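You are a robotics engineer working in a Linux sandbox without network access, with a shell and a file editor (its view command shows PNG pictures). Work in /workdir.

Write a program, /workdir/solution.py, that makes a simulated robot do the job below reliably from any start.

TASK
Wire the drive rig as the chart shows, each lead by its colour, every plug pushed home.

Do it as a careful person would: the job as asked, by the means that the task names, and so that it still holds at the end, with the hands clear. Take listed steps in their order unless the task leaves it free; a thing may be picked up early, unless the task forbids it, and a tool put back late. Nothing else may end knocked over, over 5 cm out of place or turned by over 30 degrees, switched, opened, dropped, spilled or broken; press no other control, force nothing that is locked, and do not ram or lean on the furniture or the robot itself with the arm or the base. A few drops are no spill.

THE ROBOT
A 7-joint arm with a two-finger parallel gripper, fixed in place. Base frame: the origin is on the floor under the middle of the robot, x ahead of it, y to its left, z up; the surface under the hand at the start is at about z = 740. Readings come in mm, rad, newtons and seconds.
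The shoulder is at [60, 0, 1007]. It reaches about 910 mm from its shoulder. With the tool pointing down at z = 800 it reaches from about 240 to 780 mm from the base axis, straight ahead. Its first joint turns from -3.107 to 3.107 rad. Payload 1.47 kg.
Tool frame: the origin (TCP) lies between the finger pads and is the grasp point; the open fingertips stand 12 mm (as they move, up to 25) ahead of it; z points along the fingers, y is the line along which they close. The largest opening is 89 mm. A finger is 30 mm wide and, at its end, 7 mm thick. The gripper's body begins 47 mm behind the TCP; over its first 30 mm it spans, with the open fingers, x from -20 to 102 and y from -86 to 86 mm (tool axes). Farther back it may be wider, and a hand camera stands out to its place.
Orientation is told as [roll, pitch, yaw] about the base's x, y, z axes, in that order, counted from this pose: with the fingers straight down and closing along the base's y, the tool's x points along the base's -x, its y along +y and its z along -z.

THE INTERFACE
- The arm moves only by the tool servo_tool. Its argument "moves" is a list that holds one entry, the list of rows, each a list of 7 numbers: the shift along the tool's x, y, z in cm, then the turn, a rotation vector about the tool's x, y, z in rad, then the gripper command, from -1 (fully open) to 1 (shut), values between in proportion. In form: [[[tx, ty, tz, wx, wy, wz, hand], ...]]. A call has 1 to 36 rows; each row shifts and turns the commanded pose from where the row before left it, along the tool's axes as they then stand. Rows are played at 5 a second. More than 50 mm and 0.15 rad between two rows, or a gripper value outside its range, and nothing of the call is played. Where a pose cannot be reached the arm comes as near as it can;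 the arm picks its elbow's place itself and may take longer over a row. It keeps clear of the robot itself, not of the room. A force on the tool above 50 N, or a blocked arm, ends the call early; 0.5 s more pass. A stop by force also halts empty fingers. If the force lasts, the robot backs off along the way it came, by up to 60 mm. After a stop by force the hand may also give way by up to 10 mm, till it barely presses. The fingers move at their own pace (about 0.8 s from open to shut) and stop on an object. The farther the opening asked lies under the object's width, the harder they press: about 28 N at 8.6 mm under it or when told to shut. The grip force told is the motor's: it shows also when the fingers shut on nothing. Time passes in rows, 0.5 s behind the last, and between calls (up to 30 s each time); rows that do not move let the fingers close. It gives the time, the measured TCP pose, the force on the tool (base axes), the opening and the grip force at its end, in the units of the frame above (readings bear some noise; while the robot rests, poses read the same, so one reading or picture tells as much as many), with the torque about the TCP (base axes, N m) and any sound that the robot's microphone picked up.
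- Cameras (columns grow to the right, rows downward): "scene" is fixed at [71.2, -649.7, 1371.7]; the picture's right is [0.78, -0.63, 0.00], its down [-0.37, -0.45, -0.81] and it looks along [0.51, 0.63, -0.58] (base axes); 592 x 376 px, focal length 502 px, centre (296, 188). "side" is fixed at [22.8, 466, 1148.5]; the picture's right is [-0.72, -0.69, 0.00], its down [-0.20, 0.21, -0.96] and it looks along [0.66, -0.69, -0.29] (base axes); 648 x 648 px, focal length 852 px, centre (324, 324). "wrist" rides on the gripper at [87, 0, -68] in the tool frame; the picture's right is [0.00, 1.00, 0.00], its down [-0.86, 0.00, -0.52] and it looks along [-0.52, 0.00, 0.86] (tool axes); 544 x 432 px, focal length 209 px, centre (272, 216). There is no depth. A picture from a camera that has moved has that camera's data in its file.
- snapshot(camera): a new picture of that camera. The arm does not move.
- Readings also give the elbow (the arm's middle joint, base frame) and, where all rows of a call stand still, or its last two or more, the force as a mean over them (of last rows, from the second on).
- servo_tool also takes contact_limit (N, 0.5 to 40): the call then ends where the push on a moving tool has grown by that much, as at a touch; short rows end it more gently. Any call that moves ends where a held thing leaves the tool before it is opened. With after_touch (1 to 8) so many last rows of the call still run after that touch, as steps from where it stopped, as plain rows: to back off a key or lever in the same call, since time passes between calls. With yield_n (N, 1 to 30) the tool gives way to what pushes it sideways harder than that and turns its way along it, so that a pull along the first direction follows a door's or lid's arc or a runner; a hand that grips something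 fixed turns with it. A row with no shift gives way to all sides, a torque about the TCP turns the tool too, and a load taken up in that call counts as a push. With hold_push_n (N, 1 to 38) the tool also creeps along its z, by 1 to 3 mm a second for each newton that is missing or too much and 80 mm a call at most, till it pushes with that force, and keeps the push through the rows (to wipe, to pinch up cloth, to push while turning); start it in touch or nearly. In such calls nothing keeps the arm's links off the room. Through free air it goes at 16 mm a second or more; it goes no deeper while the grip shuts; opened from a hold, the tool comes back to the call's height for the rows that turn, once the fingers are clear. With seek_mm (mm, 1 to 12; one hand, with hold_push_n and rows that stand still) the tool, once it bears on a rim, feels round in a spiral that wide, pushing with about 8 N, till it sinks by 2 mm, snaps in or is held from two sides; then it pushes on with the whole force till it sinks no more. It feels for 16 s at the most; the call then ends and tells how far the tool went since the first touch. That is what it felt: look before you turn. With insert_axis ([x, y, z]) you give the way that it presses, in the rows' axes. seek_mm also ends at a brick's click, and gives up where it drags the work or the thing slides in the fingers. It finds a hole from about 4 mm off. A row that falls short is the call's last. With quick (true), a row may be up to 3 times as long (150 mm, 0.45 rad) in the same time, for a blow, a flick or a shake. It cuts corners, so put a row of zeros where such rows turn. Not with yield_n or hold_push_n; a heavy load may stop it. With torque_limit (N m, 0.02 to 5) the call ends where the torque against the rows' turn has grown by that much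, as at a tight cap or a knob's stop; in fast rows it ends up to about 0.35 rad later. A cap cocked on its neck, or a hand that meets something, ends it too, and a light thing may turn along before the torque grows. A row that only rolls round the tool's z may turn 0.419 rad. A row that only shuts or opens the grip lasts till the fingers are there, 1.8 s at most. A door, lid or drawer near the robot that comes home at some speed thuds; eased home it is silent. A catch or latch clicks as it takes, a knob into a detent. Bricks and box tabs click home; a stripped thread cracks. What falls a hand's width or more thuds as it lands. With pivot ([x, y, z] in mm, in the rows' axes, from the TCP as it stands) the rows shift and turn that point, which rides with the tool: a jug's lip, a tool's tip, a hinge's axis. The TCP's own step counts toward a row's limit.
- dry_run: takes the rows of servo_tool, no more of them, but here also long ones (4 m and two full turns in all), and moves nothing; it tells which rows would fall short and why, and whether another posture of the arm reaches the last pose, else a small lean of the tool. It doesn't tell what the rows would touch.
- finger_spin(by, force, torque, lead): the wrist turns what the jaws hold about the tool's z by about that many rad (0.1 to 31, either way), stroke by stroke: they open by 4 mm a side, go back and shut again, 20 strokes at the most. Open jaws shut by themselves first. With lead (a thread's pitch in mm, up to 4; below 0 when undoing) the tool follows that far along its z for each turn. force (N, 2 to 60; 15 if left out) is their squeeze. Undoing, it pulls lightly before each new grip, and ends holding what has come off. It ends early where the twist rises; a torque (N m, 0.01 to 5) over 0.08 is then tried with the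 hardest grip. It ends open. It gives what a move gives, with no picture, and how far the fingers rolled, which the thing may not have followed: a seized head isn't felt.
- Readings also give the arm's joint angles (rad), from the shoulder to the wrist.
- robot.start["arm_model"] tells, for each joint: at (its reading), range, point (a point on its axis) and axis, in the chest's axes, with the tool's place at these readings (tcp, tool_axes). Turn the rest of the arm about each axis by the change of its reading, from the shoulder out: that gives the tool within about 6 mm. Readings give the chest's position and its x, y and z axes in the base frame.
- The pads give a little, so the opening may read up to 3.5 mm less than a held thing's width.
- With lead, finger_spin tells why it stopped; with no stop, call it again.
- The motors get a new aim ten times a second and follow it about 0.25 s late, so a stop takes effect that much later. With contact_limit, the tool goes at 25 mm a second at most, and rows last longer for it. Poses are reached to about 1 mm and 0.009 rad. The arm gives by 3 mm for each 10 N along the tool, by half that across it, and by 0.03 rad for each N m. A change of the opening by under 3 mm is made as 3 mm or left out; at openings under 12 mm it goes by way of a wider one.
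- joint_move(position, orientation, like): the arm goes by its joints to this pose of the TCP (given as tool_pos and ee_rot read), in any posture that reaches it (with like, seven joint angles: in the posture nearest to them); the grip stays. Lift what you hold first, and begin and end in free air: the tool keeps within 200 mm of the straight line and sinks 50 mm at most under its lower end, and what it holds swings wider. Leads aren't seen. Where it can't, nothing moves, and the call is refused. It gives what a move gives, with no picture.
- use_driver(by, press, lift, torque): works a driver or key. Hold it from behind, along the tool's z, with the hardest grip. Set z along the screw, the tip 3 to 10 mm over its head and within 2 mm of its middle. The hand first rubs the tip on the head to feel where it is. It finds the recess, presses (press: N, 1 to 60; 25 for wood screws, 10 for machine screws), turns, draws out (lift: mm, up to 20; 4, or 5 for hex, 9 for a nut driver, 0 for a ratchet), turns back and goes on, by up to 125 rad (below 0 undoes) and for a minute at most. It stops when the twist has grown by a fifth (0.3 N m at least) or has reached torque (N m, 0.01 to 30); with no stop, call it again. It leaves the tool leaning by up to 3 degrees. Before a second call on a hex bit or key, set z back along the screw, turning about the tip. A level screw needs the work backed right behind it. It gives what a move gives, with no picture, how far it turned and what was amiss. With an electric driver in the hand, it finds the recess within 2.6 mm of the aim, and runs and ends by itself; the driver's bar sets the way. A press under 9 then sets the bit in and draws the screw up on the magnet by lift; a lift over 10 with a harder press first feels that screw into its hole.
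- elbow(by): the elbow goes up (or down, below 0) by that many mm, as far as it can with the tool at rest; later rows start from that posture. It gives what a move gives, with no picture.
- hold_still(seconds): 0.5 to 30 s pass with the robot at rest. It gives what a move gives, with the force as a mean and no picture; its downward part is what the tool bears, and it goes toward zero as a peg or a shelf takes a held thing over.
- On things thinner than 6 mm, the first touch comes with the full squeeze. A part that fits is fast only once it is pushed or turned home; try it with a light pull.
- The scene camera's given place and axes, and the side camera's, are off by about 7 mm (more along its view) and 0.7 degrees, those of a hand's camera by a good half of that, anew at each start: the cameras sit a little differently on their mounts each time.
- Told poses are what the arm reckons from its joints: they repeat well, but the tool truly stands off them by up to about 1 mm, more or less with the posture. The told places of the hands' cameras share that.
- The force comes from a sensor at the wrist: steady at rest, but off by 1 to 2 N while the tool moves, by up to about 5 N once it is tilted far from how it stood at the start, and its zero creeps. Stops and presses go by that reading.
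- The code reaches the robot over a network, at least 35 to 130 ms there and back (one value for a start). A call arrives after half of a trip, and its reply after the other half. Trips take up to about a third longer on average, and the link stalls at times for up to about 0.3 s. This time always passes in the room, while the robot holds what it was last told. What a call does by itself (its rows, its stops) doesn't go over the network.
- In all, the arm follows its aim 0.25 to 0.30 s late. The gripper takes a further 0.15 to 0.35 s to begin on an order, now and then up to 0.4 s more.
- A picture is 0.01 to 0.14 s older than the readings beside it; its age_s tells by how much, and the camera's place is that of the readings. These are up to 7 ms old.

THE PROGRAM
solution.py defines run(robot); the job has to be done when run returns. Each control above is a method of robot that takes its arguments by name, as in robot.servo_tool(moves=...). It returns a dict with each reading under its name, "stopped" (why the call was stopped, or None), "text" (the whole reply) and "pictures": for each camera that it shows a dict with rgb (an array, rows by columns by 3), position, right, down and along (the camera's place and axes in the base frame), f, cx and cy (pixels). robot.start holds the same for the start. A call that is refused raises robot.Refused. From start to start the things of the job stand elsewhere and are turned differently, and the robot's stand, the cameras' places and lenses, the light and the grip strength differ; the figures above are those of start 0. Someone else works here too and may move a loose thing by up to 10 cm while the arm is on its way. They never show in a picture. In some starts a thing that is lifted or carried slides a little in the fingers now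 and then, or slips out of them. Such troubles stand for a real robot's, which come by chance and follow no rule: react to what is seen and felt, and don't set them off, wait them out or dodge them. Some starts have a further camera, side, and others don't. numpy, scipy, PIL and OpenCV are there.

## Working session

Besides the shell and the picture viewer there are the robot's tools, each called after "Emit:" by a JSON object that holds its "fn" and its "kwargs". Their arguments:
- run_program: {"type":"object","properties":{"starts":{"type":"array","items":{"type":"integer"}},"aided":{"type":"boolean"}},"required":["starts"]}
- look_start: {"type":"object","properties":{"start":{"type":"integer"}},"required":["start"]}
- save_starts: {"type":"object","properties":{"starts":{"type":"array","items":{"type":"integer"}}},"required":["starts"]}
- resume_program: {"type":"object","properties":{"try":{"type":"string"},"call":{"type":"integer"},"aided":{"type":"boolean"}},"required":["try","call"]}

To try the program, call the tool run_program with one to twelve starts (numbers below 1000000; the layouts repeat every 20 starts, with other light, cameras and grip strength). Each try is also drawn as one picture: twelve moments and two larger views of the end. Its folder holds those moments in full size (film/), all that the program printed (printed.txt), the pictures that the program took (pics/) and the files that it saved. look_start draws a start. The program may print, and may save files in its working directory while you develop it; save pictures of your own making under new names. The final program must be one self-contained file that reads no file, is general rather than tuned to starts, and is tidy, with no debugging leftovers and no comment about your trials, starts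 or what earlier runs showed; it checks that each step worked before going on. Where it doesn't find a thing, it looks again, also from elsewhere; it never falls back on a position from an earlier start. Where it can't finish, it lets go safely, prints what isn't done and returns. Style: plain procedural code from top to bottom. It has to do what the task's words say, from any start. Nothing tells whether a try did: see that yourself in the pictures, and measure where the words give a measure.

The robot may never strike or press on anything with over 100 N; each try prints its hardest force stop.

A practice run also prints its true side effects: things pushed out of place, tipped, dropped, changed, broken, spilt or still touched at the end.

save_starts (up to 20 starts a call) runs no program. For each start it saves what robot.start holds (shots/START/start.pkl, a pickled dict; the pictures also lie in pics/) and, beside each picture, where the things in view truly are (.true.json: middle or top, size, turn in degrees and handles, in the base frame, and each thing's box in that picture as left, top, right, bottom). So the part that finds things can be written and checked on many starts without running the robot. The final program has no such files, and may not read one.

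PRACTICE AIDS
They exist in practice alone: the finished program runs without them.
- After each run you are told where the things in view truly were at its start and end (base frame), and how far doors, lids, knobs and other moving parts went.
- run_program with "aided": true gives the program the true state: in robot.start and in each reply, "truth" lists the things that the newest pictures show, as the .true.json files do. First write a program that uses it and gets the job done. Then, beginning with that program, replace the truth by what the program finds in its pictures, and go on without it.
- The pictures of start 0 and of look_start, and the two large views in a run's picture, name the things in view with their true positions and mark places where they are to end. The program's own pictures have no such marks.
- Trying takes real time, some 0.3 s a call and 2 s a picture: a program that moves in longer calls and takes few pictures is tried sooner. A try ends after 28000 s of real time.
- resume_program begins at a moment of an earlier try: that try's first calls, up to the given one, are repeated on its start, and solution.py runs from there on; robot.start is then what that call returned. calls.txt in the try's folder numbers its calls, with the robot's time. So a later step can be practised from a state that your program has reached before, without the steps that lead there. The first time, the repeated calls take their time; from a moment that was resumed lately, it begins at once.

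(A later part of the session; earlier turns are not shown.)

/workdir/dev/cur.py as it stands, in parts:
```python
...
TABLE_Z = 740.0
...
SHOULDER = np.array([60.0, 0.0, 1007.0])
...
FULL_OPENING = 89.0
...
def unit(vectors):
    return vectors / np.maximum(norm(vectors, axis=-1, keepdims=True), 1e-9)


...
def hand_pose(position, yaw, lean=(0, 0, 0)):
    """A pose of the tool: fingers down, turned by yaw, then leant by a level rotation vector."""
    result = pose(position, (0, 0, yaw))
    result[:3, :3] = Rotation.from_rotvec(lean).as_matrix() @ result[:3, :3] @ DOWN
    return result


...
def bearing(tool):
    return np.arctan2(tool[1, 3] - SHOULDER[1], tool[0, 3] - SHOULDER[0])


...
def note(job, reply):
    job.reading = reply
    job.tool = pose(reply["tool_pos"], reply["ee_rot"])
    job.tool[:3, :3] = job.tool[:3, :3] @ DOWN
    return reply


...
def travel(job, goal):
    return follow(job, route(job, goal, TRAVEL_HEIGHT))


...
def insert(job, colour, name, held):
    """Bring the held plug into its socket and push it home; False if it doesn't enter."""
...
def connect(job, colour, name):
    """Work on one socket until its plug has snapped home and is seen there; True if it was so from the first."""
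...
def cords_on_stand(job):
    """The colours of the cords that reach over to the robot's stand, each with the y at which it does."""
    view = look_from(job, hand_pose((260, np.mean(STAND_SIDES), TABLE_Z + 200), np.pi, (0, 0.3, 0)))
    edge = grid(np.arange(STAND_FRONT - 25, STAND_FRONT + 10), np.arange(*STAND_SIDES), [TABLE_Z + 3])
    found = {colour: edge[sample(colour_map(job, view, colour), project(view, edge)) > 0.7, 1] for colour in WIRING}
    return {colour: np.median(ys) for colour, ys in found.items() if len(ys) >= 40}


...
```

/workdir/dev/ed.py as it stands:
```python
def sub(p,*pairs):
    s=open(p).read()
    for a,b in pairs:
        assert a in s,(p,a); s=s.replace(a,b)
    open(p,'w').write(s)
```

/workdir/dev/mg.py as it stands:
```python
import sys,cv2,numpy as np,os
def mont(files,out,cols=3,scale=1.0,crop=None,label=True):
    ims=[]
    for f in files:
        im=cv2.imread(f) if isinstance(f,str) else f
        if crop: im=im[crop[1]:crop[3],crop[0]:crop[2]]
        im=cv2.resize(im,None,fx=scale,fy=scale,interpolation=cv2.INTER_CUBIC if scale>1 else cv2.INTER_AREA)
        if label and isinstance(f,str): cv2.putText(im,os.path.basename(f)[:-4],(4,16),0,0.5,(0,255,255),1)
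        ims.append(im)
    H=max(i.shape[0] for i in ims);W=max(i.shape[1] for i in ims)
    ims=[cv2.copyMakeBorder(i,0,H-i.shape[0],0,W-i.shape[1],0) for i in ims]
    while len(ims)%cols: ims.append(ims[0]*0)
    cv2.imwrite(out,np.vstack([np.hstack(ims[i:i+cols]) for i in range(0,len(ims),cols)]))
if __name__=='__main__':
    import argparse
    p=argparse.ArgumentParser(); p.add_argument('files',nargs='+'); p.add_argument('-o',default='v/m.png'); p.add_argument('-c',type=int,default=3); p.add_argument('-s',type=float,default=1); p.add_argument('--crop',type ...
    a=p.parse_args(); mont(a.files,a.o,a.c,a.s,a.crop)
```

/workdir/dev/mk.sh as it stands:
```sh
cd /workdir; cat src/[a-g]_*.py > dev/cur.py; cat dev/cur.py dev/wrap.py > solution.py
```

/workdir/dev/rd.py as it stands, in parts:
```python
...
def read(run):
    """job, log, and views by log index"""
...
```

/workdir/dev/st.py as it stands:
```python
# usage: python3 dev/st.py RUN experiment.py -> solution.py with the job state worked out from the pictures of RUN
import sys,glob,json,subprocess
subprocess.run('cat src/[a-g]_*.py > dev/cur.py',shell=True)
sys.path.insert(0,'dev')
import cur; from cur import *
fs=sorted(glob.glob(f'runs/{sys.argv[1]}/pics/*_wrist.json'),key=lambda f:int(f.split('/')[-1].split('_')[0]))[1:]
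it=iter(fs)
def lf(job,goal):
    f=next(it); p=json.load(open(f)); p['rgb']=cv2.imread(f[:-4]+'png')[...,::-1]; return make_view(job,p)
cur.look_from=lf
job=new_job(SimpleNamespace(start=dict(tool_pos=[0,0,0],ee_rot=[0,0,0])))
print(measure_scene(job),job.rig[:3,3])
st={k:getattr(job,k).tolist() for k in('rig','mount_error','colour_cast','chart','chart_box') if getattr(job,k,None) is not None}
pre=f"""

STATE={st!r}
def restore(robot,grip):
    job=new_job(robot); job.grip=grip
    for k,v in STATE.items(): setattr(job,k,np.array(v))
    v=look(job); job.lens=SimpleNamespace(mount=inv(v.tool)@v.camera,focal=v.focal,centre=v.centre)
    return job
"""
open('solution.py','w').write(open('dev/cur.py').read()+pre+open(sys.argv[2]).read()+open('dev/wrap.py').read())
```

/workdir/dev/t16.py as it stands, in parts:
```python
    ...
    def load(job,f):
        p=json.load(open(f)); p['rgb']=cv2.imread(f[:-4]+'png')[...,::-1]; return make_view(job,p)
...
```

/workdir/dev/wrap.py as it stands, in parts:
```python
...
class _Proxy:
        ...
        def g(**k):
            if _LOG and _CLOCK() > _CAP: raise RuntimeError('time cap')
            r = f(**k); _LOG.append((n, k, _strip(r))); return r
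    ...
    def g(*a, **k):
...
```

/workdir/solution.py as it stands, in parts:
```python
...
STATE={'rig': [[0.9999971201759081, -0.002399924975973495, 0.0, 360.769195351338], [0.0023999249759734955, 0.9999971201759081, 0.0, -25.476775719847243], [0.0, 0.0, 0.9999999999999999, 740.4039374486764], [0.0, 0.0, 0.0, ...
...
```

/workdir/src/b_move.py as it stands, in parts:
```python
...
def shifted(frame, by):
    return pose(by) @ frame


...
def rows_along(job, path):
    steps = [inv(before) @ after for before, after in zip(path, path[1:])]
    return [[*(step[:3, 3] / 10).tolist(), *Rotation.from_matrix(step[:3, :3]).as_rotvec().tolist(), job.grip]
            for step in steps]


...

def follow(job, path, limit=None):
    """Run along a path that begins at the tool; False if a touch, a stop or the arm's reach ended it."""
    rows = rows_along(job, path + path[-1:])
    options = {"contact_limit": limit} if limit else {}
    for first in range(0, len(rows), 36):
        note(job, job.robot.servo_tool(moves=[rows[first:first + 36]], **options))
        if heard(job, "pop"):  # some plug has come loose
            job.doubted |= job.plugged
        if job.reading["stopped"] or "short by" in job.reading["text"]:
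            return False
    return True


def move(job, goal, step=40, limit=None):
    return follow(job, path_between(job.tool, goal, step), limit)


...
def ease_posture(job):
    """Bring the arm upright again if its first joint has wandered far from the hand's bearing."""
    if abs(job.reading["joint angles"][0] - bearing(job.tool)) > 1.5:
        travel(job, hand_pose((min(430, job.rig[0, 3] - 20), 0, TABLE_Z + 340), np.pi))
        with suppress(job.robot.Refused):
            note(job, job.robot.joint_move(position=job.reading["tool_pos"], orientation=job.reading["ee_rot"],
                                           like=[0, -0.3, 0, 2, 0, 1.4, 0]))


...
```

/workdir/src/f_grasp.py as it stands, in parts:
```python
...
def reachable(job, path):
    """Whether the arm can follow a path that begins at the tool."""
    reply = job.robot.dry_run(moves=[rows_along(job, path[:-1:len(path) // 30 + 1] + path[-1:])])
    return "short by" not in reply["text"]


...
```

```bash
cd /workdir && python3 - <<'E'
import glob,json,sys,numpy as np
sys.path.insert(0,'dev')
from mg import mont
out=[]
for run in('031_start42','023_start42','024_start69'):
    fs=sorted(glob.glob(f'runs/{run}/pics/*_wrist.json'),key=lambda f:int(f.split('/')[-1].split('_')[0]))
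    out+=[f[:-4]+'png' for f in fs if np.linalg.norm(np.array(json.load(open(f))['position'])-[363,40,979])<6]
print(out)
mont(out,'v/m.png',4,1.3,(280,0,544,230))
E
python3 - <<'E'
import pickle
L,j=pickle.load(open('/workdir/runs/031_start42/log.pkl','rb'))
for i,(n,a,r) in enumerate(L):
    if n=='servo_tool' and r['tool_pos'][2]<775 and r['tool_pos'][0]<270: print(i,r['clock'],r['tool_pos'],r['contact_force'],r['stopped'])
E
```

```text
['runs/031_start42/pics/673_wrist.png', 'runs/031_start42/pics/697_wrist.png', 'runs/031_start42/pics/722_wrist.png', 'runs/031_start42/pics/746_wrist.png', 'runs/031_start42/pics/771_wrist.png', 'runs/023_start42/pics/652_wrist.png', 'runs/023_start42/pics/661_wrist.png', 'runs/023_start42/pics/669_wrist.png', 'runs/024_start69/pics/365_wrist.png', 'runs/024_start69/pics/373_wrist.png', 'runs/024_start69/pics/382_wrist.png']
49 1560.2 [223.6, -119.5, 767.6] [-0.4, 0.0, 0.1] None
50 1567.1 [241.7, -233.9, 766.0] [-0.7, 0.2, 0.2] stopped in row 31: the force on the tool changed by as much as was asked; the commanded pose now lies on the row's line, as far along as the tool got
97 1602.2 [222.8, -127.4, 767.2] [-0.5, -0.1, 0.1] None
98 1608.3 [239.2, -228.5, 768.7] [-1.1, -0.7, 0.9] stopped in row 28: the force on the tool changed by as much as was asked; the commanded pose now lies on the row's line, as far along as the tool got
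145 1642.8 [224.1, -130.9, 768.4] [-0.4, -0.2, 0.2] None
146 1648.7 [239.6, -227.3, 769.0] [-0.7, -0.1, 0.3] stopped in row 27: the force on the tool changed by as much as was asked; the commanded pose now lies on the row's line, as far along as the tool got
193 1683.4 [223.8, -132.5, 768.2] [-0.3, -0.2, 0.1] None
194 1689.8 [239.8, -238.9, 767.6] [-0.8, -0.3, 0.5] stopped in row 29: the force on the tool changed by as much as was asked; the commanded pose now lies on the row's line, as far along as the tool got
```

View /workdir/v/m.png

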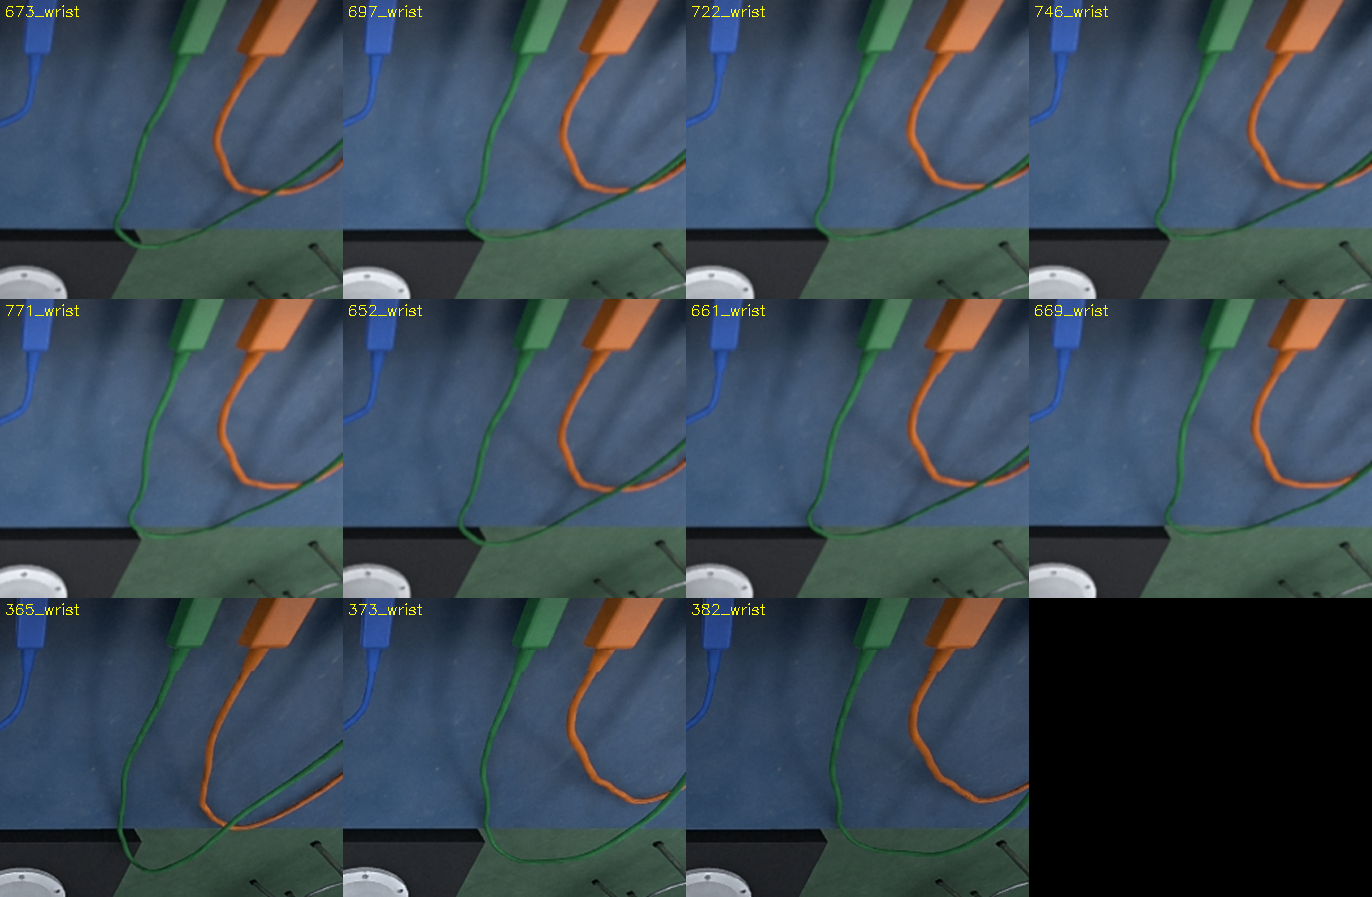

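```bash
cd /workdir && sed -i 's/STAND_FRONT + 10)/STAND_FRONT + 8)/' src/g_job.py && sh dev/mk.sh && cp dev/cur.py solution.py && python3 -c "
import ast,collections,solution
t=ast.parse(open('solution.py').read())
names=collections.Counter(n.id for n in ast.walk(t) if isinstance(n,ast.Name))
print([f.name for f in t.body if isinstance(f,ast.FunctionDef) and names[f.name]==0])"; rm -rf __pycache__; awk 'length>120' solution.py; grep -c "_LOG\|pickle\|STATE" solution.py; diff dev/final_v1.py solution.py | grep -c '^[<>]'; cp solution.py dev/final_v2.py; md5sum solution.py
```

```text
['run']
0
106
99b73d10153c6616f84a0883a341a257  solution.py
```

Emit:
{"fn": "run_program", "kwargs": {"starts": [140,141,142,143,144,145,146,147,148,149,150,151], "aided": false}}

```text
start 140: the program ran to its end; ended at 835 s after 360 calls; force stops 0; side effects: none; picture: runs/033_start140/film.png
truly, at the start (base frame, mm): blue rig lead middle [461.0, 9.0, 743.0]; blue plug middle [466.0, -117.0, 747.0], turned -167.0 degrees; blue plug middle [512.0, -106.0, 747.0], turned -167.0 degrees; red rig lead middle [733.0, 15.0, 743.0]; red plug middle [678.0, -95.0, 747.0], turned 165.0 degrees; red plug middle [724.0, -108.0, 747.0], turned 165.0 degrees; green rig lead middle [711.0, -355.0, 743.0]; green plug middle [728.0, -227.0, 747.0], turned -34.0 degrees; green plug middle [768.0, -254.0, 747.0], turned -34.0 degrees; orange rig lead middle [504.0, -376.0, 743.0]; orange plug middle [460.0, -266.0, 747.0], turned 23.0 degrees; orange plug middle [505.0, -247.0, 747.0], turned 23.0 degrees
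truly, at the end (base frame, mm): blue rig lead middle [488.0, 17.0, 764.0]; blue plug middle [548.0, -133.0, 782.0], turned -90.0 degrees; blue plug middle [547.0, 135.0, 782.0], turned -91.0 degrees; red rig lead middle [431.0, -35.0, 758.0]; red plug middle [547.0, -91.0, 782.0], turned -89.0 degrees; red plug middle [546.0, -5.0, 782.0], turned -88.0 degrees; green rig lead middle [485.0, -335.0, 770.0]; green plug middle [548.0, -217.0, 782.0], turned -90.0 degrees; green plug middle [548.0, -355.0, 782.0], turned -91.0 degrees; orange rig lead middle [500.0, -368.0, 762.0]; orange plug middle [548.0, -259.0, 782.0], turned -90.0 degrees; orange plug middle [548.0, -404.0, 782.0], turned -91.0 degrees
All four leads are plugged in.

start 141: the program ran to its end; ended at 692 s after 306 calls; force stops 0; side effects: none; picture: runs/033_start141/film.png
truly, at the start (base frame, mm): blue rig lead middle [338.0, 99.0, 743.0]; blue plug middle [335.0, -26.0, 747.0], turned -170.0 degrees; blue plug middle [382.0, -18.0, 747.0], turned -170.0 degrees; red rig lead middle [615.0, 165.0, 743.0]; red plug middle [591.0, 43.0, 747.0], turned 180.0 degrees; red plug middle [639.0, 43.0, 747.0], turned 180.0 degrees; green rig lead middle [627.0, -185.0, 743.0]; green plug middle [589.0, -65.0, 747.0], turned 7.0 degrees; green plug middle [637.0, -59.0, 747.0], turned 7.0 degrees; orange rig lead middle [301.0, -266.0, 743.0]; orange plug middle [324.0, -143.0, 747.0], turned -22.0 degrees; orange plug middle [368.0, -161.0, 747.0], turned -22.0 degrees; wiring chart middle [822.0, -201.0, 873.0], turned -85.0 degrees
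truly, at the end (base frame, mm): blue rig lead middle [353.0, 61.0, 771.0]; blue plug middle [448.0, -83.0, 782.0], turned 90.0 degrees; blue plug middle [448.0, 185.0, 783.0], turned -89.0 degrees; red rig lead middle [413.0, 60.0, 768.0]; red plug middle [446.0, -40.0, 782.0], turned -93.0 degrees; red plug middle [446.0, 46.0, 783.0], turned -90.0 degrees; green rig lead middle [436.0, -259.0, 782.0]; green plug middle [448.0, -167.0, 782.0], turned -90.0 degrees; green plug middle [448.0, -306.0, 782.0], turned -91.0 degrees; orange rig lead middle [331.0, -285.0, 757.0]; orange plug middle [448.0, -209.0, 781.0], turned -90.0 degrees; orange plug middle [448.0, -354.0, 782.0], turned -90.0 degrees
All four leads are plugged in.

start 142: the program ran to its end; ended at 961 s after 366 calls; force stops 0; side effects: none; picture: runs/033_start142/film.png
truly, at the start (base frame, mm): blue rig lead middle [315.0, 202.0, 743.0]; blue plug middle [282.0, 81.0, 747.0], turned 176.0 degrees; blue plug middle [330.0, 78.0, 747.0], turned 176.0 degrees; red rig lead middle [514.0, 158.0, 743.0]; red plug middle [460.0, 47.0, 747.0], turned 165.0 degrees; red plug middle [507.0, 35.0, 747.0], turned 165.0 degrees; green rig lead middle [557.0, -226.0, 743.0]; green plug middle [470.0, -136.0, 747.0], turned 33.0 degrees; green plug middle [510.0, -110.0, 747.0], turned 33.0 degrees; orange rig lead middle [247.0, -162.0, 743.0]; orange plug middle [242.0, -37.0, 747.0], turned -9.0 degrees; orange plug middle [290.0, -44.0, 747.0], turned -9.0 degrees; wiring chart middle [711.0, -103.0, 873.0], turned -88.0 degrees
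truly, at the end (base frame, mm): blue rig lead middle [292.0, 168.0, 766.0]; blue plug middle [349.0, 17.0, 782.0], turned -90.0 degrees; blue plug middle [348.0, 285.0, 782.0], turned -90.0 degrees; red rig lead middle [268.0, 164.0, 775.0]; red plug middle [347.0, 59.0, 782.0], turned -90.0 degrees; red plug middle [346.0, 146.0, 783.0], turned -91.0 degrees; green rig lead middle [239.0, -155.0, 775.0]; green plug middle [348.0, -206.0, 783.0], turned 90.0 degrees; green plug middle [348.0, -67.0, 782.0], turned -90.0 degrees; orange rig lead middle [271.0, -211.0, 762.0]; orange plug middle [348.0, -109.0, 782.0], turned -90.0 degrees; orange plug middle [348.0, -254.0, 782.0], turned -90.0 degrees; wiring chart middle [711.0, -103.0, 873.0], turned -88.0 degrees
All four leads are plugged in.

start 143: the program ran to its end; ended at 643 s after 271 calls; force stops 0; side effects: none; picture: runs/033_start143/film.png
truly, at the start (base frame, mm): blue rig lead middle [439.0, 153.0, 743.0]; blue plug middle [376.0, 45.0, 747.0], turned 161.0 degrees; blue plug middle [422.0, 29.0, 747.0], turned 161.0 degrees; red rig lead middle [719.0, 172.0, 743.0]; red plug middle [649.0, 70.0, 747.0], turned 157.0 degrees; red plug middle [693.0, 51.0, 747.0], turned 157.0 degrees; green rig lead middle [679.0, -250.0, 743.0]; green plug middle [661.0, -122.0, 747.0], turned -14.0 degrees; green plug middle [708.0, -134.0, 747.0], turned -14.0 degrees; orange rig lead middle [453.0, -191.0, 743.0]; orange plug middle [386.0, -94.0, 747.0], turned 37.0 degrees; orange plug middle [424.0, -66.0, 747.0], turned 37.0 degrees; wiring chart middle [853.0, -13.0, 873.0], turned -94.0 degrees
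truly, at the end (base frame, mm): blue rig lead middle [444.0, 169.0, 764.0]; blue plug middle [498.0, 17.0, 782.0], turned -90.0 degrees; blue plug middle [498.0, 285.0, 782.0], turned -90.0 degrees; red rig lead middle [474.0, 169.0, 771.0]; red plug middle [497.0, 59.0, 782.0], turned -91.0 degrees; red plug middle [497.0, 146.0, 783.0], turned -90.0 degrees; green rig lead middle [385.0, -158.0, 759.0]; green plug middle [498.0, -67.0, 782.0], turned -90.0 degrees; green plug middle [498.0, -206.0, 782.0], turned -90.0 degrees; orange rig lead middle [449.0, -214.0, 763.0]; orange plug middle [498.0, -109.0, 782.0], turned -90.0 degrees; orange plug middle [498.0, -254.0, 782.0], turned -90.0 degrees; wiring chart middle [853.0, -13.0, 873.0], turned -94.0 degrees
All four leads are plugged in.

start 144: the program ran to its end; ended at 730 s after 315 calls; force stops 0; side effects: none; picture: runs/033_start144/film.png
truly, at the start (base frame, mm): blue rig lead middle [452.0, 50.0, 743.0]; blue plug middle [415.0, -70.0, 747.0], turned 174.0 degrees; blue plug middle [463.0, -74.0, 747.0], turned 174.0 degrees; red rig lead middle [633.0, 120.0, 743.0]; red plug middle [667.0, 1.0, 747.0], turned -175.0 degrees; green rig lead middle [740.0, -241.0, 743.0]; green plug middle [682.0, -138.0, 747.0], turned 31.0 degrees; green plug middle [723.0, -113.0, 747.0], turned 31.0 degrees; orange rig lead middle [400.0, -338.0, 743.0]; orange plug middle [390.0, -213.0, 747.0], turned -6.0 degrees; orange plug middle [437.0, -218.0, 747.0], turned -6.0 degrees
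truly, at the end (base frame, mm): blue rig lead middle [436.0, 23.0, 764.0]; blue plug middle [498.0, -133.0, 782.0], turned 90.0 degrees; blue plug middle [499.0, 135.0, 782.0], turned -90.0 degrees; red rig lead middle [462.0, 15.0, 759.0]; red plug middle [496.0, -90.0, 782.0], turned -93.0 degrees; red plug middle [496.0, -4.0, 783.0], turned -91.0 degrees; green rig lead middle [492.0, -302.0, 774.0]; green plug middle [498.0, -217.0, 782.0], turned -90.0 degrees; green plug middle [497.0, -355.0, 783.0], turned -93.0 degrees; orange rig lead middle [426.0, -369.0, 761.0]; orange plug middle [498.0, -259.0, 782.0], turned -90.0 degrees; orange plug middle [498.0, -404.0, 782.0], turned -90.0 degrees
All four leads are plugged in.

start 145: the program ran to its end; ended at 913 s after 444 calls; force stops 0; side effects: none; picture: runs/033_start145/film.png
truly, at the start (base frame, mm): blue rig lead middle [384.0, 42.0, 743.0]; blue plug middle [422.0, -77.0, 747.0], turned -151.0 degrees; blue plug middle [464.0, -54.0, 747.0], turned -151.0 degrees; red rig lead middle [639.0, 39.0, 743.0]; red plug middle [653.0, -84.0, 747.0], turned 175.0 degrees; green rig lead middle [647.0, -337.0, 743.0]; green plug middle [618.0, -211.0, 747.0], turned -12.0 degrees; green plug middle [665.0, -221.0, 747.0], turned -12.0 degrees; orange rig lead middle [470.0, -351.0, 743.0]; orange plug middle [434.0, -231.0, 747.0], turned 5.0 degrees; orange plug middle [482.0, -226.0, 747.0], turned 5.0 degrees
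truly, at the end (base frame, mm): blue rig lead middle [397.0, 1.0, 760.0]; blue plug middle [498.0, -133.0, 781.0], turned -90.0 degrees; blue plug middle [498.0, 135.0, 781.0], turned -90.0 degrees; red rig lead middle [475.0, 20.0, 770.0]; red plug middle [496.0, -90.0, 782.0], turned -92.0 degrees; red plug middle [497.0, -4.0, 782.0], turned -89.0 degrees; green rig lead middle [385.0, -306.0, 759.0]; green plug middle [498.0, -217.0, 782.0], turned -90.0 degrees; green plug middle [498.0, -356.0, 783.0], turned -91.0 degrees; orange rig lead middle [415.0, -368.0, 769.0]; orange plug middle [497.0, -259.0, 782.0], turned 90.0 degrees; orange plug middle [498.0, -404.0, 782.0], turned -90.0 degrees
All four leads are plugged in.

start 146: the program ran to its end; ended at 794 s after 348 calls; force stops 0; side effects: none; picture: runs/033_start146/film.png
truly, at the start (base frame, mm): blue rig lead middle [373.0, 111.0, 743.0]; blue plug middle [323.0, 6.0, 747.0], turned 151.0 degrees; blue plug middle [365.0, -17.0, 747.0], turned 151.0 degrees; red rig lead middle [564.0, 72.0, 743.0]; red plug middle [555.0, -55.0, 747.0], turned -160.0 degrees; red plug middle [600.0, -39.0, 747.0], turned -160.0 degrees; green rig lead middle [542.0, -295.0, 743.0]; green plug middle [526.0, -168.0, 747.0], turned -26.0 degrees; green plug middle [569.0, -189.0, 747.0], turned -26.0 degrees; orange rig lead middle [346.0, -378.0, 743.0]; orange plug middle [319.0, -256.0, 747.0], turned 1.0 degrees; orange plug middle [367.0, -254.0, 747.0], turned 1.0 degrees; wiring chart middle [766.0, 15.0, 873.0], turned -93.0 degrees
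truly, at the end (base frame, mm): blue rig lead middle [340.0, 65.0, 765.0]; blue plug middle [398.0, -83.0, 782.0], turned -90.0 degrees; blue plug middle [399.0, 185.0, 782.0], turned -90.0 degrees; red rig lead middle [370.0, 68.0, 767.0]; red plug middle [396.0, -40.0, 782.0], turned -93.0 degrees; red plug middle [396.0, 46.0, 781.0], turned -91.0 degrees; green rig lead middle [291.0, -268.0, 761.0]; green plug middle [398.0, -167.0, 782.0], turned -90.0 degrees; green plug middle [398.0, -306.0, 782.0], turned -90.0 degrees; orange rig lead middle [281.0, -287.0, 758.0]; orange plug middle [398.0, -209.0, 782.0], turned -90.0 degrees; orange plug middle [397.0, -353.0, 782.0], turned -92.0 degrees
All four leads are plugged in.

start 147: the program ran to its end; ended at 875 s after 378 calls; force stops 0; side effects: none; picture: runs/033_start147/film.png
truly, at the start (base frame, mm): blue rig lead middle [282.0, -95.0, 743.0]; blue plug middle [291.0, -220.0, 747.0], turned -164.0 degrees; blue plug middle [337.0, -207.0, 747.0], turned -164.0 degrees; red rig lead middle [585.0, -37.0, 743.0]; red plug middle [544.0, -154.0, 747.0], turned 172.0 degrees; red plug middle [592.0, -161.0, 747.0], turned 172.0 degrees; green rig lead middle [588.0, -404.0, 743.0]; green plug middle [524.0, -296.0, 747.0], turned 20.0 degrees; green plug middle [569.0, -280.0, 747.0], turned 20.0 degrees; orange rig lead middle [366.0, -461.0, 743.0]; orange plug middle [331.0, -341.0, 747.0], turned 5.0 degrees; orange plug middle [378.0, -336.0, 747.0], turned 5.0 degrees
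truly, at the end (base frame, mm): blue rig lead middle [339.0, -72.0, 758.0]; blue plug middle [398.0, -183.0, 782.0], turned -90.0 degrees; blue plug middle [398.0, 85.0, 782.0], turned -90.0 degrees; red rig lead middle [376.0, -30.0, 771.0]; red plug middle [396.0, -140.0, 782.0], turned -92.0 degrees; red plug middle [396.0, -54.0, 783.0], turned -92.0 degrees; green rig lead middle [333.0, -379.0, 777.0]; green plug middle [398.0, -267.0, 782.0], turned -90.0 degrees; green plug middle [398.0, -406.0, 783.0], turned -91.0 degrees; orange rig lead middle [284.0, -392.0, 760.0]; orange plug middle [398.0, -309.0, 782.0], turned -90.0 degrees; orange plug middle [398.0, -454.0, 782.0], turned -91.0 degrees
All four leads are plugged in.

start 148: the program ran to its end; ended at 761 s after 340 calls; force stops 0; side effects: none; picture: runs/033_start148/film.png
truly, at the start (base frame, mm): blue rig lead middle [362.0, 32.0, 743.0]; blue plug middle [399.0, -88.0, 747.0], turned -152.0 degrees; blue plug middle [441.0, -66.0, 747.0], turned -152.0 degrees; red rig lead middle [628.0, 197.0, 743.0]; red plug middle [651.0, 83.0, 747.0], turned -168.0 degrees; green rig lead middle [629.0, -151.0, 743.0]; green plug middle [642.0, -27.0, 747.0], turned -16.0 degrees; green plug middle [688.0, -40.0, 747.0], turned -17.0 degrees; orange rig lead middle [466.0, -308.0, 743.0]; orange plug middle [429.0, -196.0, 747.0], turned 20.0 degrees; orange plug middle [474.0, -180.0, 747.0], turned 20.0 degrees
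truly, at the end (base frame, mm): blue rig lead middle [397.0, 101.0, 761.0]; blue plug middle [499.0, -33.0, 782.0], turned -90.0 degrees; blue plug middle [498.0, 235.0, 782.0], turned -89.0 degrees; red rig lead middle [383.0, 58.0, 774.0]; red plug middle [497.0, 96.0, 782.0], turned 90.0 degrees; red plug middle [496.0, 9.0, 782.0], turned -91.0 degrees; green rig lead middle [481.0, -210.0, 767.0]; green plug middle [498.0, -117.0, 782.0], turned -90.0 degrees; green plug middle [498.0, -256.0, 782.0], turned -90.0 degrees; orange rig lead middle [436.0, -271.0, 766.0]; orange plug middle [498.0, -159.0, 782.0], turned -90.0 degrees; orange plug middle [498.0, -304.0, 782.0], turned -91.0 degrees
All four leads are plugged in.

start 149: the program ran to its end; ended at 635 s after 271 calls; force stops 0; side effects: none; picture: runs/033_start149/film.png
truly, at the start (base frame, mm): blue rig lead middle [283.0, 219.0, 743.0]; blue plug middle [239.0, 101.0, 747.0], turned 170.0 degrees; blue plug middle [286.0, 93.0, 747.0], turned 170.0 degrees; red rig lead middle [528.0, 199.0, 743.0]; red plug middle [500.0, 78.0, 747.0], turned 178.0 degrees; red plug middle [548.0, 77.0, 747.0], turned 178.0 degrees; green rig lead middle [596.0, -172.0, 743.0]; green plug middle [509.0, -82.0, 747.0], turned 33.0 degrees; green plug middle [550.0, -56.0, 747.0], turned 33.0 degrees; orange rig lead middle [231.0, -144.0, 743.0]; orange plug middle [263.0, -23.0, 747.0], turned -26.0 degrees; orange plug middle [306.0, -44.0, 747.0], turned -26.0 degrees; wiring chart middle [732.0, 81.0, 873.0], turned -94.0 degrees
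truly, at the end (base frame, mm): blue rig lead middle [287.0, 169.0, 766.0]; blue plug middle [349.0, 17.0, 782.0], turned -90.0 degrees; blue plug middle [348.0, 285.0, 782.0], turned -90.0 degrees; red rig lead middle [315.0, 163.0, 767.0]; red plug middle [346.0, 60.0, 782.0], turned -92.0 degrees; red plug middle [347.0, 146.0, 783.0], turned -90.0 degrees; green rig lead middle [275.0, -183.0, 774.0]; green plug middle [348.0, -67.0, 782.0], turned -90.0 degrees; green plug middle [348.0, -206.0, 782.0], turned -90.0 degrees; orange rig lead middle [235.0, -200.0, 758.0]; orange plug middle [348.0, -109.0, 782.0], turned -90.0 degrees; orange plug middle [348.0, -254.0, 782.0], turned -91.0 degrees
All four leads are plugged in.

start 150: the program ran to its end; ended at 742 s after 304 calls; force stops 0; side effects: none; picture: runs/033_start150/film.png
truly, at the start (base frame, mm): blue rig lead middle [321.0, 129.0, 738.0]; blue plug middle [374.0, 16.0, 747.0], turned -143.0 degrees; blue plug middle [413.0, 45.0, 747.0], turned -143.0 degrees; red rig lead middle [691.0, 211.0, 743.0]; red plug middle [640.0, 99.0, 747.0], turned 167.0 degrees; red plug middle [687.0, 88.0, 747.0], turned 167.0 degrees; green rig lead middle [675.0, -200.0, 743.0]; green plug middle [661.0, -72.0, 747.0], turned -16.0 degrees; green plug middle [707.0, -85.0, 747.0], turned -16.0 degrees; orange rig lead middle [398.0, -196.0, 743.0]; orange plug middle [405.0, -71.0, 747.0], turned -14.0 degrees; orange plug middle [452.0, -83.0, 747.0], turned -14.0 degrees
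truly, at the end (base frame, mm): blue rig lead middle [397.0, 101.0, 762.0]; blue plug middle [498.0, -33.0, 782.0], turned -90.0 degrees; blue plug middle [499.0, 235.0, 782.0], turned -90.0 degrees; red rig lead middle [464.0, 110.0, 762.0]; red plug middle [497.0, 9.0, 782.0], turned -91.0 degrees; red plug middle [496.0, 96.0, 783.0], turned -90.0 degrees; green rig lead middle [409.0, -237.0, 775.0]; green plug middle [498.0, -117.0, 782.0], turned -90.0 degrees; green plug middle [498.0, -256.0, 782.0], turned -90.0 degrees; orange rig lead middle [418.0, -264.0, 767.0]; orange plug middle [498.0, -159.0, 782.0], turned -90.0 degrees; orange plug middle [498.0, -304.0, 782.0], turned -91.0 degrees
All four leads are plugged in.

start 151: the program ran to its end; ended at 1280 s after 836 calls; force stops 0; side effects: none; picture: runs/033_start151/film.png
truly, at the start (base frame, mm): blue rig lead middle [300.0, 21.0, 743.0]; blue plug middle [221.0, -77.0, 747.0], turned 152.0 degrees; blue plug middle [264.0, -99.0, 747.0], turned 152.0 degrees; red rig lead middle [492.0, 56.0, 743.0]; red plug middle [486.0, -68.0, 747.0], turned -171.0 degrees; red plug middle [534.0, -61.0, 747.0], turned -171.0 degrees; green rig lead middle [515.0, -277.0, 743.0]; green plug middle [501.0, -149.0, 747.0], turned -17.0 degrees; green plug middle [547.0, -163.0, 747.0], turned -17.0 degrees; orange rig lead middle [214.0, -347.0, 743.0]; orange plug middle [232.0, -223.0, 747.0], turned -19.0 degrees; orange plug middle [277.0, -238.0, 747.0], turned -19.0 degrees; wiring chart middle [710.0, -66.0, 873.0], turned -84.0 degrees
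truly, at the end (base frame, mm): blue rig lead middle [293.0, 26.0, 764.0]; blue plug middle [348.0, -133.0, 782.0], turned 90.0 degrees; blue plug middle [348.0, 135.0, 782.0], turned -90.0 degrees; red rig lead middle [322.0, 19.0, 770.0]; red plug middle [346.0, -90.0, 782.0], turned -92.0 degrees; red plug middle [347.0, -4.0, 782.0], turned -90.0 degrees; green rig lead middle [286.0, -341.0, 769.0]; green plug middle [348.0, -217.0, 782.0], turned -90.0 degrees; green plug middle [348.0, -355.0, 782.0], turned -92.0 degrees; orange rig lead middle [244.0, -339.0, 778.0]; orange plug middle [348.0, -259.0, 782.0], turned 90.0 degrees; orange plug middle [348.0, -404.0, 781.0], turned -91.0 degrees
All four leads are plugged in.
```

```bash
cd /workdir && python3 - <<'E'
import itertools
for run in ('033_start151','033_start145'):
    C=[l.split() for l in open(f'runs/{run}/calls.txt')]
    print(run,' '.join(f"{k[:3]}x{len(g)}@{g[0][0]}/{float(g[0][1]):.0f}" for k,g in ((k,list(g)) for k,g in itertools.groupby(C,key=lambda c:c[-1])) if len(g)>(11 if k=='servo_tool' else 1)), sum(c[-1]=='dry_run' for c in C))
E
```

```text
033_start151 dryx6@80/201 dryx6@92/211 dryx6@104/221 dryx6@116/230 dryx6@128/239 dryx6@140/248 dryx6@152/258 dryx6@164/266 dryx6@176/276 dryx6@188/284 dryx6@200/292 dryx6@212/301 dryx6@224/310 dryx6@236/319 dryx6@248/328 dryx6@260/337 dryx6@272/345 dryx6@284/354 dryx6@296/363 dryx6@308/372 dryx6@320/381 dryx6@332/389 dryx6@344/398 dryx6@356/406 dryx6@368/415 dryx6@380/425 dryx6@392/434 dryx6@404/442 dryx6@416/451 dryx6@428/459 dryx6@440/467 dryx6@452/476 dryx6@464/484 dryx6@476/493 dryx6@488/502 serx12@515/562 dryx6@679/940 239
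033_start145 serx14@77/167 serx12@170/362 serx13@324/749 serx12@356/803 serx12@397/855 22
```

View /workdir/runs/033_start151/film.png

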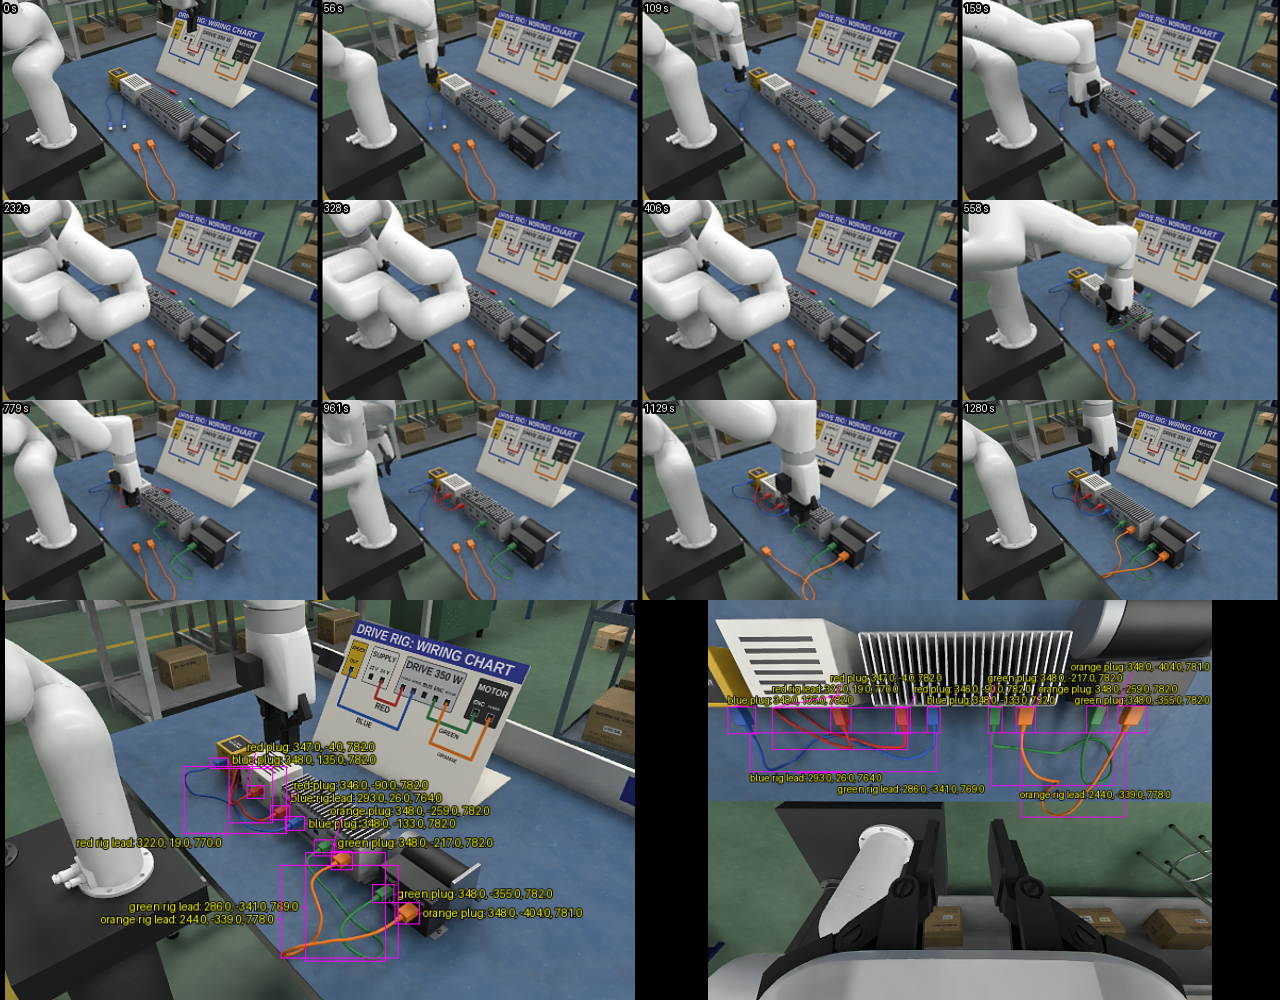

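```bash
cd /workdir && sed -n 60,105p runs/033_start151/calls.txt | tr '\n' ';'; sed -n 496,512p runs/033_start151/calls.txt | tr '\n' ';'; cat > dev/x5.py <<'E'


def run(robot):
    job=restore(robot,1-2*25/FULL_OPENING)
    print(job.reading['tool_pos'],job.reading['ee_rot'],job.reading['joint angles'],bearing(job.tool),job.reading['elbow'])
    print(job.reading['text'][:300])
    ok=travel(job, hand_pose((min(430, job.rig[0, 3] - 20), 0, TABLE_Z + 340), np.pi))
    print(ok,job.reading['tool_pos'],job.reading['joint angles'],job.reading['text'][:400])
    try:
        note(job, job.robot.joint_move(position=job.reading["tool_pos"], orientation=job.reading["ee_rot"], like=[0, -0.3, 0, 2, 0, 1.4, 0]))
        print(job.reading['joint angles'])
    except robot.Refused as e: print('refused',e)
E
python3 dev/st.py 033_start151 dev/x5.py
```

```text
60 150.6 s snapshot;61 153.5 s servo_tool;62 153.6 s snapshot;63 159.2 s dry_run;64 166.4 s servo_tool;65 166.6 s snapshot;66 173.2 s dry_run;67 174.2 s servo_tool;68 176.1 s servo_tool;69 177.1 s servo_tool;70 181.8 s servo_tool;71 181.9 s snapshot;72 184.6 s servo_tool;73 184.8 s snapshot;74 188.7 s servo_tool;75 188.9 s snapshot;76 194.5 s servo_tool;77 194.7 s snapshot;78 195.8 s servo_tool;79 195.9 s snapshot;80 201.3 s dry_run;81 201.4 s dry_run;82 201.6 s dry_run;83 201.7 s dry_run;84 201.8 s dry_run;85 202.0 s dry_run;86 203.0 s servo_tool;87 203.2 s snapshot;88 204.4 s servo_tool;89 204.6 s snapshot;90 205.7 s servo_tool;91 205.8 s snapshot;92 210.7 s dry_run;93 210.9 s dry_run;94 211.0 s dry_run;95 211.1 s dry_run;96 211.3 s dry_run;97 211.4 s dry_run;98 212.4 s servo_tool;99 212.6 s snapshot;100 213.7 s servo_tool;101 214.0 s snapshot;102 214.9 s servo_tool;103 215.0 s snapshot;104 220.6 s dry_run;105 220.7 s dry_run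;496 504.3 s servo_tool;497 504.4 s snapshot;498 510.1 s servo_tool;499 510.3 s snapshot;500 514.2 s servo_tool;501 514.3 s snapshot;502 517.0 s servo_tool;503 517.1 s snapshot;504 522.6 s dry_run;505 528.6 s servo_tool;506 528.7 s snapshot;507 535.1 s dry_run;508 536.3 s servo_tool;509 538.2 s servo_tool;510 540.5 s servo_tool;511 541.9 s servo_tool;512 543.5 s servo_tool;True [ 360.2075219  -174.30555781  740.93784743]
```

Emit:
{"fn": "resume_program", "kwargs": {"try": "033_start151", "call": 86, "aided": true}}

```text
start 151: the program ran to its end; ended at 205 s after 3 calls; force stops 0; side effects: none; picture: runs/034_start151/film.png
truly, at the start (base frame, mm): blue rig lead middle [300.0, 21.0, 743.0]; blue plug middle [221.0, -77.0, 747.0], turned 152.0 degrees; blue plug middle [264.0, -99.0, 747.0], turned 152.0 degrees; red rig lead middle [492.0, 56.0, 743.0]; red plug middle [486.0, -68.0, 747.0], turned -171.0 degrees; red plug middle [534.0, -61.0, 747.0], turned -171.0 degrees; green rig lead middle [515.0, -277.0, 743.0]; green plug middle [501.0, -149.0, 747.0], turned -17.0 degrees; green plug middle [547.0, -163.0, 747.0], turned -17.0 degrees; orange rig lead middle [214.0, -347.0, 743.0]; orange plug middle [232.0, -223.0, 747.0], turned -19.0 degrees; orange plug middle [277.0, -238.0, 747.0], turned -19.0 degrees; wiring chart middle [710.0, -66.0, 873.0], turned -84.0 degrees
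truly, at the end (base frame, mm): blue rig lead middle [276.0, 94.0, 754.0]; blue plug middle [195.0, -58.0, 747.0], turned -24.0 degrees; blue plug middle [348.0, 135.0, 782.0], turned -90.0 degrees; red rig lead middle [492.0, 56.0, 743.0]; red plug middle [486.0, -68.0, 747.0], turned -171.0 degrees; red plug middle [534.0, -61.0, 747.0], turned -171.0 degrees; green rig lead middle [515.0, -277.0, 743.0]; green plug middle [501.0, -149.0, 747.0], turned -17.0 degrees; green plug middle [547.0, -163.0, 747.0], turned -17.0 degrees; orange rig lead middle [214.0, -347.0, 743.0]; orange plug middle [232.0, -223.0, 747.0], turned -19.0 degrees; orange plug middle [277.0, -238.0, 747.0], turned -19.0 degrees
[156.1, 120.1, 900.8] [0.019, 0.273, -2.726] [1.831, -1.89, -0.408, 3.145, -0.693, 1.854, 1.335] 0.8959538514211192 [155.1, -278.0, 961.1]
clock: 203.0
tool_pos: [156.1, 120.1, 900.8]
ee_rot: [0.019, 0.273, -2.726]
contact_force: [-0.1, 0.3, -0.1]
torque: [-0.02, -0.04, -0.03]
gripper_width: 25.2
grip_force: 0.1
joint angles: [1.831, -1.89, -0.408, 3.145, -0.693, 1.854, 1.335]
elbow: [155.1, -278.0, 961.1]
out of reach, approached as f
False [156.1, 120.1, 900.8] [1.831, -1.888, -0.408, 3.145, -0.693, 1.852, 1.335] clock: 204.2
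tool_pos: [156.1, 120.1, 900.8]
ee_rot: [0.019, 0.273, -2.726]
contact_force: [-0.3, 0.3, -0.1]
torque: [-0.03, -0.06, -0.03]
gripper_width: 25.2
grip_force: 0.1
joint angles: [1.831, -1.888, -0.408, 3.145, -0.693, 1.852, 1.335]
elbow: [155.1, -278.0, 961.1]
out of reach, approached as far as the arm can: row 2 (row 2: the arm would meet the robot's body; short by 35.0 mm and 0.07 rad
[1.73, -1.859, -0.361, 3.157, -0.635, 1.787, 1.257]
cpu 1 calls 4 pics 1
```

```bash
cd /workdir && python3 - <<'E'
import sys; sys.path.insert(0,'dev')
from ed import sub
sub('src/b_move.py',('''def follow(job, path, limit=None):''','''def fell_short(reply):
    return "short by" in reply["text"]


def follow(job, path, limit=None):'''),
('''job.reading["stopped"] or "short by" in job.reading["text"]:''','''job.reading["stopped"] or fell_short(job.reading):'''),
('''    """Bring the arm upright again if its first joint has wandered far from the hand's bearing."""
    if abs(job.reading["joint angles"][0] - bearing(job.tool)) > 1.5:
        travel(job, hand_pose((min(430, job.rig[0, 3] - 20), 0, TABLE_Z + 340), np.pi))
''','''    """Bring the arm upright again if it is stuck or its first joint has wandered far from the hand's bearing."""
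    if fell_short(job.reading) or abs(job.reading["joint angles"][0] - bearing(job.tool)) > 1.5:
        rest = hand_pose((min(430, job.rig[0, 3] - 20), 0, TABLE_Z + 340), np.pi)
        if not travel(job, rest):  # the hand can't rise close to the shoulder
            outward = (job.tool[:3, 3] - SHOULDER) * [1, 1, 0]
            move(job, shifted(job.tool, unit(outward) * max(0, 230 - norm(outward))), 10, 10)
            travel(job, rest)
'''))
sub('src/f_grasp.py',('''    reply = job.robot.dry_run(moves=[rows_along(job, path[:-1:len(path) // 30 + 1] + path[-1:])])
    return "short by" not in reply["text"]
''','''    return not fell_short(job.robot.dry_run(moves=[rows_along(job, path[:-1:len(path) // 30 + 1] + path[-1:])]))
'''))
E
cat > dev/x5.py <<'E'


def run(robot):
    global _CAP; _CAP=robot.start['clock']+600
    job=restore(robot,1-2*25/FULL_OPENING)
    job.plugged={'speed OUT'}; job.snapped=set(job.plugged); job.last_seen['blue']=np.array([195.,-58,747])
    ease_posture(job); print(job.reading['tool_pos'],job.reading['joint angles'])
    connect(job,'blue','drive SPEED'); print(job.snapped,job.doubted)
E
python3 dev/st.py 033_start151 dev/x5.py; python3 - <<'E'
import pickle,glob,collections
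c=collections.Counter()
for f in sorted(glob.glob('/workdir/runs/02[24]_*/log.pkl')):
    L,j=pickle.load(open(f,'rb')); last=None
    for n,a,r in L:
        if n in('servo_tool','joint_move'):
            last=r; c['calls']+=1
            if 'short by' in r['text']: c['short']+=1; print(f.split('/')[-2],r['tool_pos'],r['text'].split('out of reach')[-1][35:110].replace('\n',' '))
print(c)
E
```

```text
True [ 360.2075219  -174.30555781  740.93784743]
022_start31 [185.3, 35.6, 898.4]  row 8 (row 8: the arm would meet the robot's body; short by 18.0 mm and 0.
022_start33 [96.7, -180.4, 841.4]  row 7 (row 7: the arm would meet the robot's body; short by 12.0 mm and 0.
022_start42 [268.3, 101.3, 834.4]  row 25 (row 25: joint 4 at its end (1 is at the shoulder); short by 5.0 mm
022_start42 [274.1, 91.3, 837.3]  row 2 (row 2: joint 4 at its end (1 is at the shoulder); short by 8.0 mm a
022_start42 [275.6, 92.6, 834.9]  row 1 (row 1: joint 4 at its end (1 is at the shoulder); short by 5.0 mm a
022_start42 [277.0, 93.4, 827.8]  row 3 (row 3: joint 4 at its end (1 is at the shoulder); short by 5.0 mm a
022_start42 [279.6, 83.2, 834.5]  row 6 (row 6: joint 4 at its end (1 is at the shoulder); short by 5.0 mm a
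022_start42 [280.2, 81.9, 833.5]  row 1 (row 1: the arm would meet the robot's body; short by 4.0 mm and 0.0
022_start42 [280.2, 81.9, 833.6]  row 1 (row 1: joint 4 at its end (1 is at the shoulder); short by 5.0 mm a
022_start42 [284.4, 147.6, 899.8]  row 4 (row 4: the arm would meet the robot's body; short by 8.0 mm and 0.0
022_start42 [284.5, 147.8, 899.9]  row 2 (row 2: the arm would meet the robot's body; short by 36.0 mm and 0.
022_start42 [249.2, 146.7, 878.9]  row 5 (row 5: the arm would meet the robot's body; short by 9.0 mm and 0.0
022_start49 [271.6, 147.6, 900.1]  row 5 (row 5: the arm would meet the robot's body; short by 21.0 mm and 0.
022_start49 [271.6, 148.6, 900.0]  row 1 (row 1: the arm would meet the robot's body; short by 34.0 mm and 0.
022_start49 [251.9, 146.2, 875.7]  row 5 (row 5: the arm would meet the robot's body; short by 6.0 mm and 0.0
Counter({'calls': 5973, 'short': 15})
```

Emit:
{"fn": "resume_program", "kwargs": {"try": "033_start151", "call": 86, "aided": true}}

```text
start 151: the program ran to its end; ended at 302 s after 45 calls; force stops 0; side effects: none; picture: runs/035_start151/film.png
truly, at the start (base frame, mm): blue rig lead middle [300.0, 21.0, 743.0]; blue plug middle [221.0, -77.0, 747.0], turned 152.0 degrees; blue plug middle [264.0, -99.0, 747.0], turned 152.0 degrees; red rig lead middle [492.0, 56.0, 743.0]; red plug middle [486.0, -68.0, 747.0], turned -171.0 degrees; red plug middle [534.0, -61.0, 747.0], turned -171.0 degrees; green rig lead middle [515.0, -277.0, 743.0]; green plug middle [501.0, -149.0, 747.0], turned -17.0 degrees; green plug middle [547.0, -163.0, 747.0], turned -17.0 degrees; orange rig lead middle [214.0, -347.0, 743.0]; orange plug middle [232.0, -223.0, 747.0], turned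 -19.0 degrees; orange plug middle [277.0, -238.0, 747.0], turned -19.0 degrees; wiring chart middle [710.0, -66.0, 873.0], turned -84.0 degrees
truly, at the end (base frame, mm): blue rig lead middle [292.0, 27.0, 764.0]; blue plug middle [348.0, -133.0, 782.0], turned 90.0 degrees; blue plug middle [348.0, 135.0, 782.0], turned -90.0 degrees; red rig lead middle [492.0, 56.0, 743.0]; red plug middle [486.0, -68.0, 747.0], turned -171.0 degrees; red plug middle [534.0, -61.0, 747.0], turned -171.0 degrees; green rig lead middle [515.0, -277.0, 743.0]; green plug middle [501.0, -149.0, 747.0], turned -17.0 degrees; green plug middle [547.0, -163.0, 747.0], turned -17.0 degrees; orange rig lead middle [214.0, -347.0, 743.0]; orange plug middle [232.0, -223.0, 747.0], turned -19.0 degrees; orange plug middle [277.0, -238.0, 747.0], turned -19.0 degrees
[338.7, -0.8, 1080.3] [-0.005, -0.681, 0.002, 2.304, 0.0, 1.518, 0.005]
{'drive SPEED', 'speed OUT'} set()
cpu 25 calls 46 pics 11
```

```bash
cd /workdir && python3 dev/br.py 035_start151 | tail
```

```text
== 035_start151 rig [ 360. -174.]
 JM
[27] t245 blue (4 fits) at [-164  119    7] rpy [  -1   -1 -116] m1.7 g9/26 unr unr unr unr g8/26 pick w15.7 held1.4 seek <snap> drive SPEED:in gap0.8
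end 301.3
```

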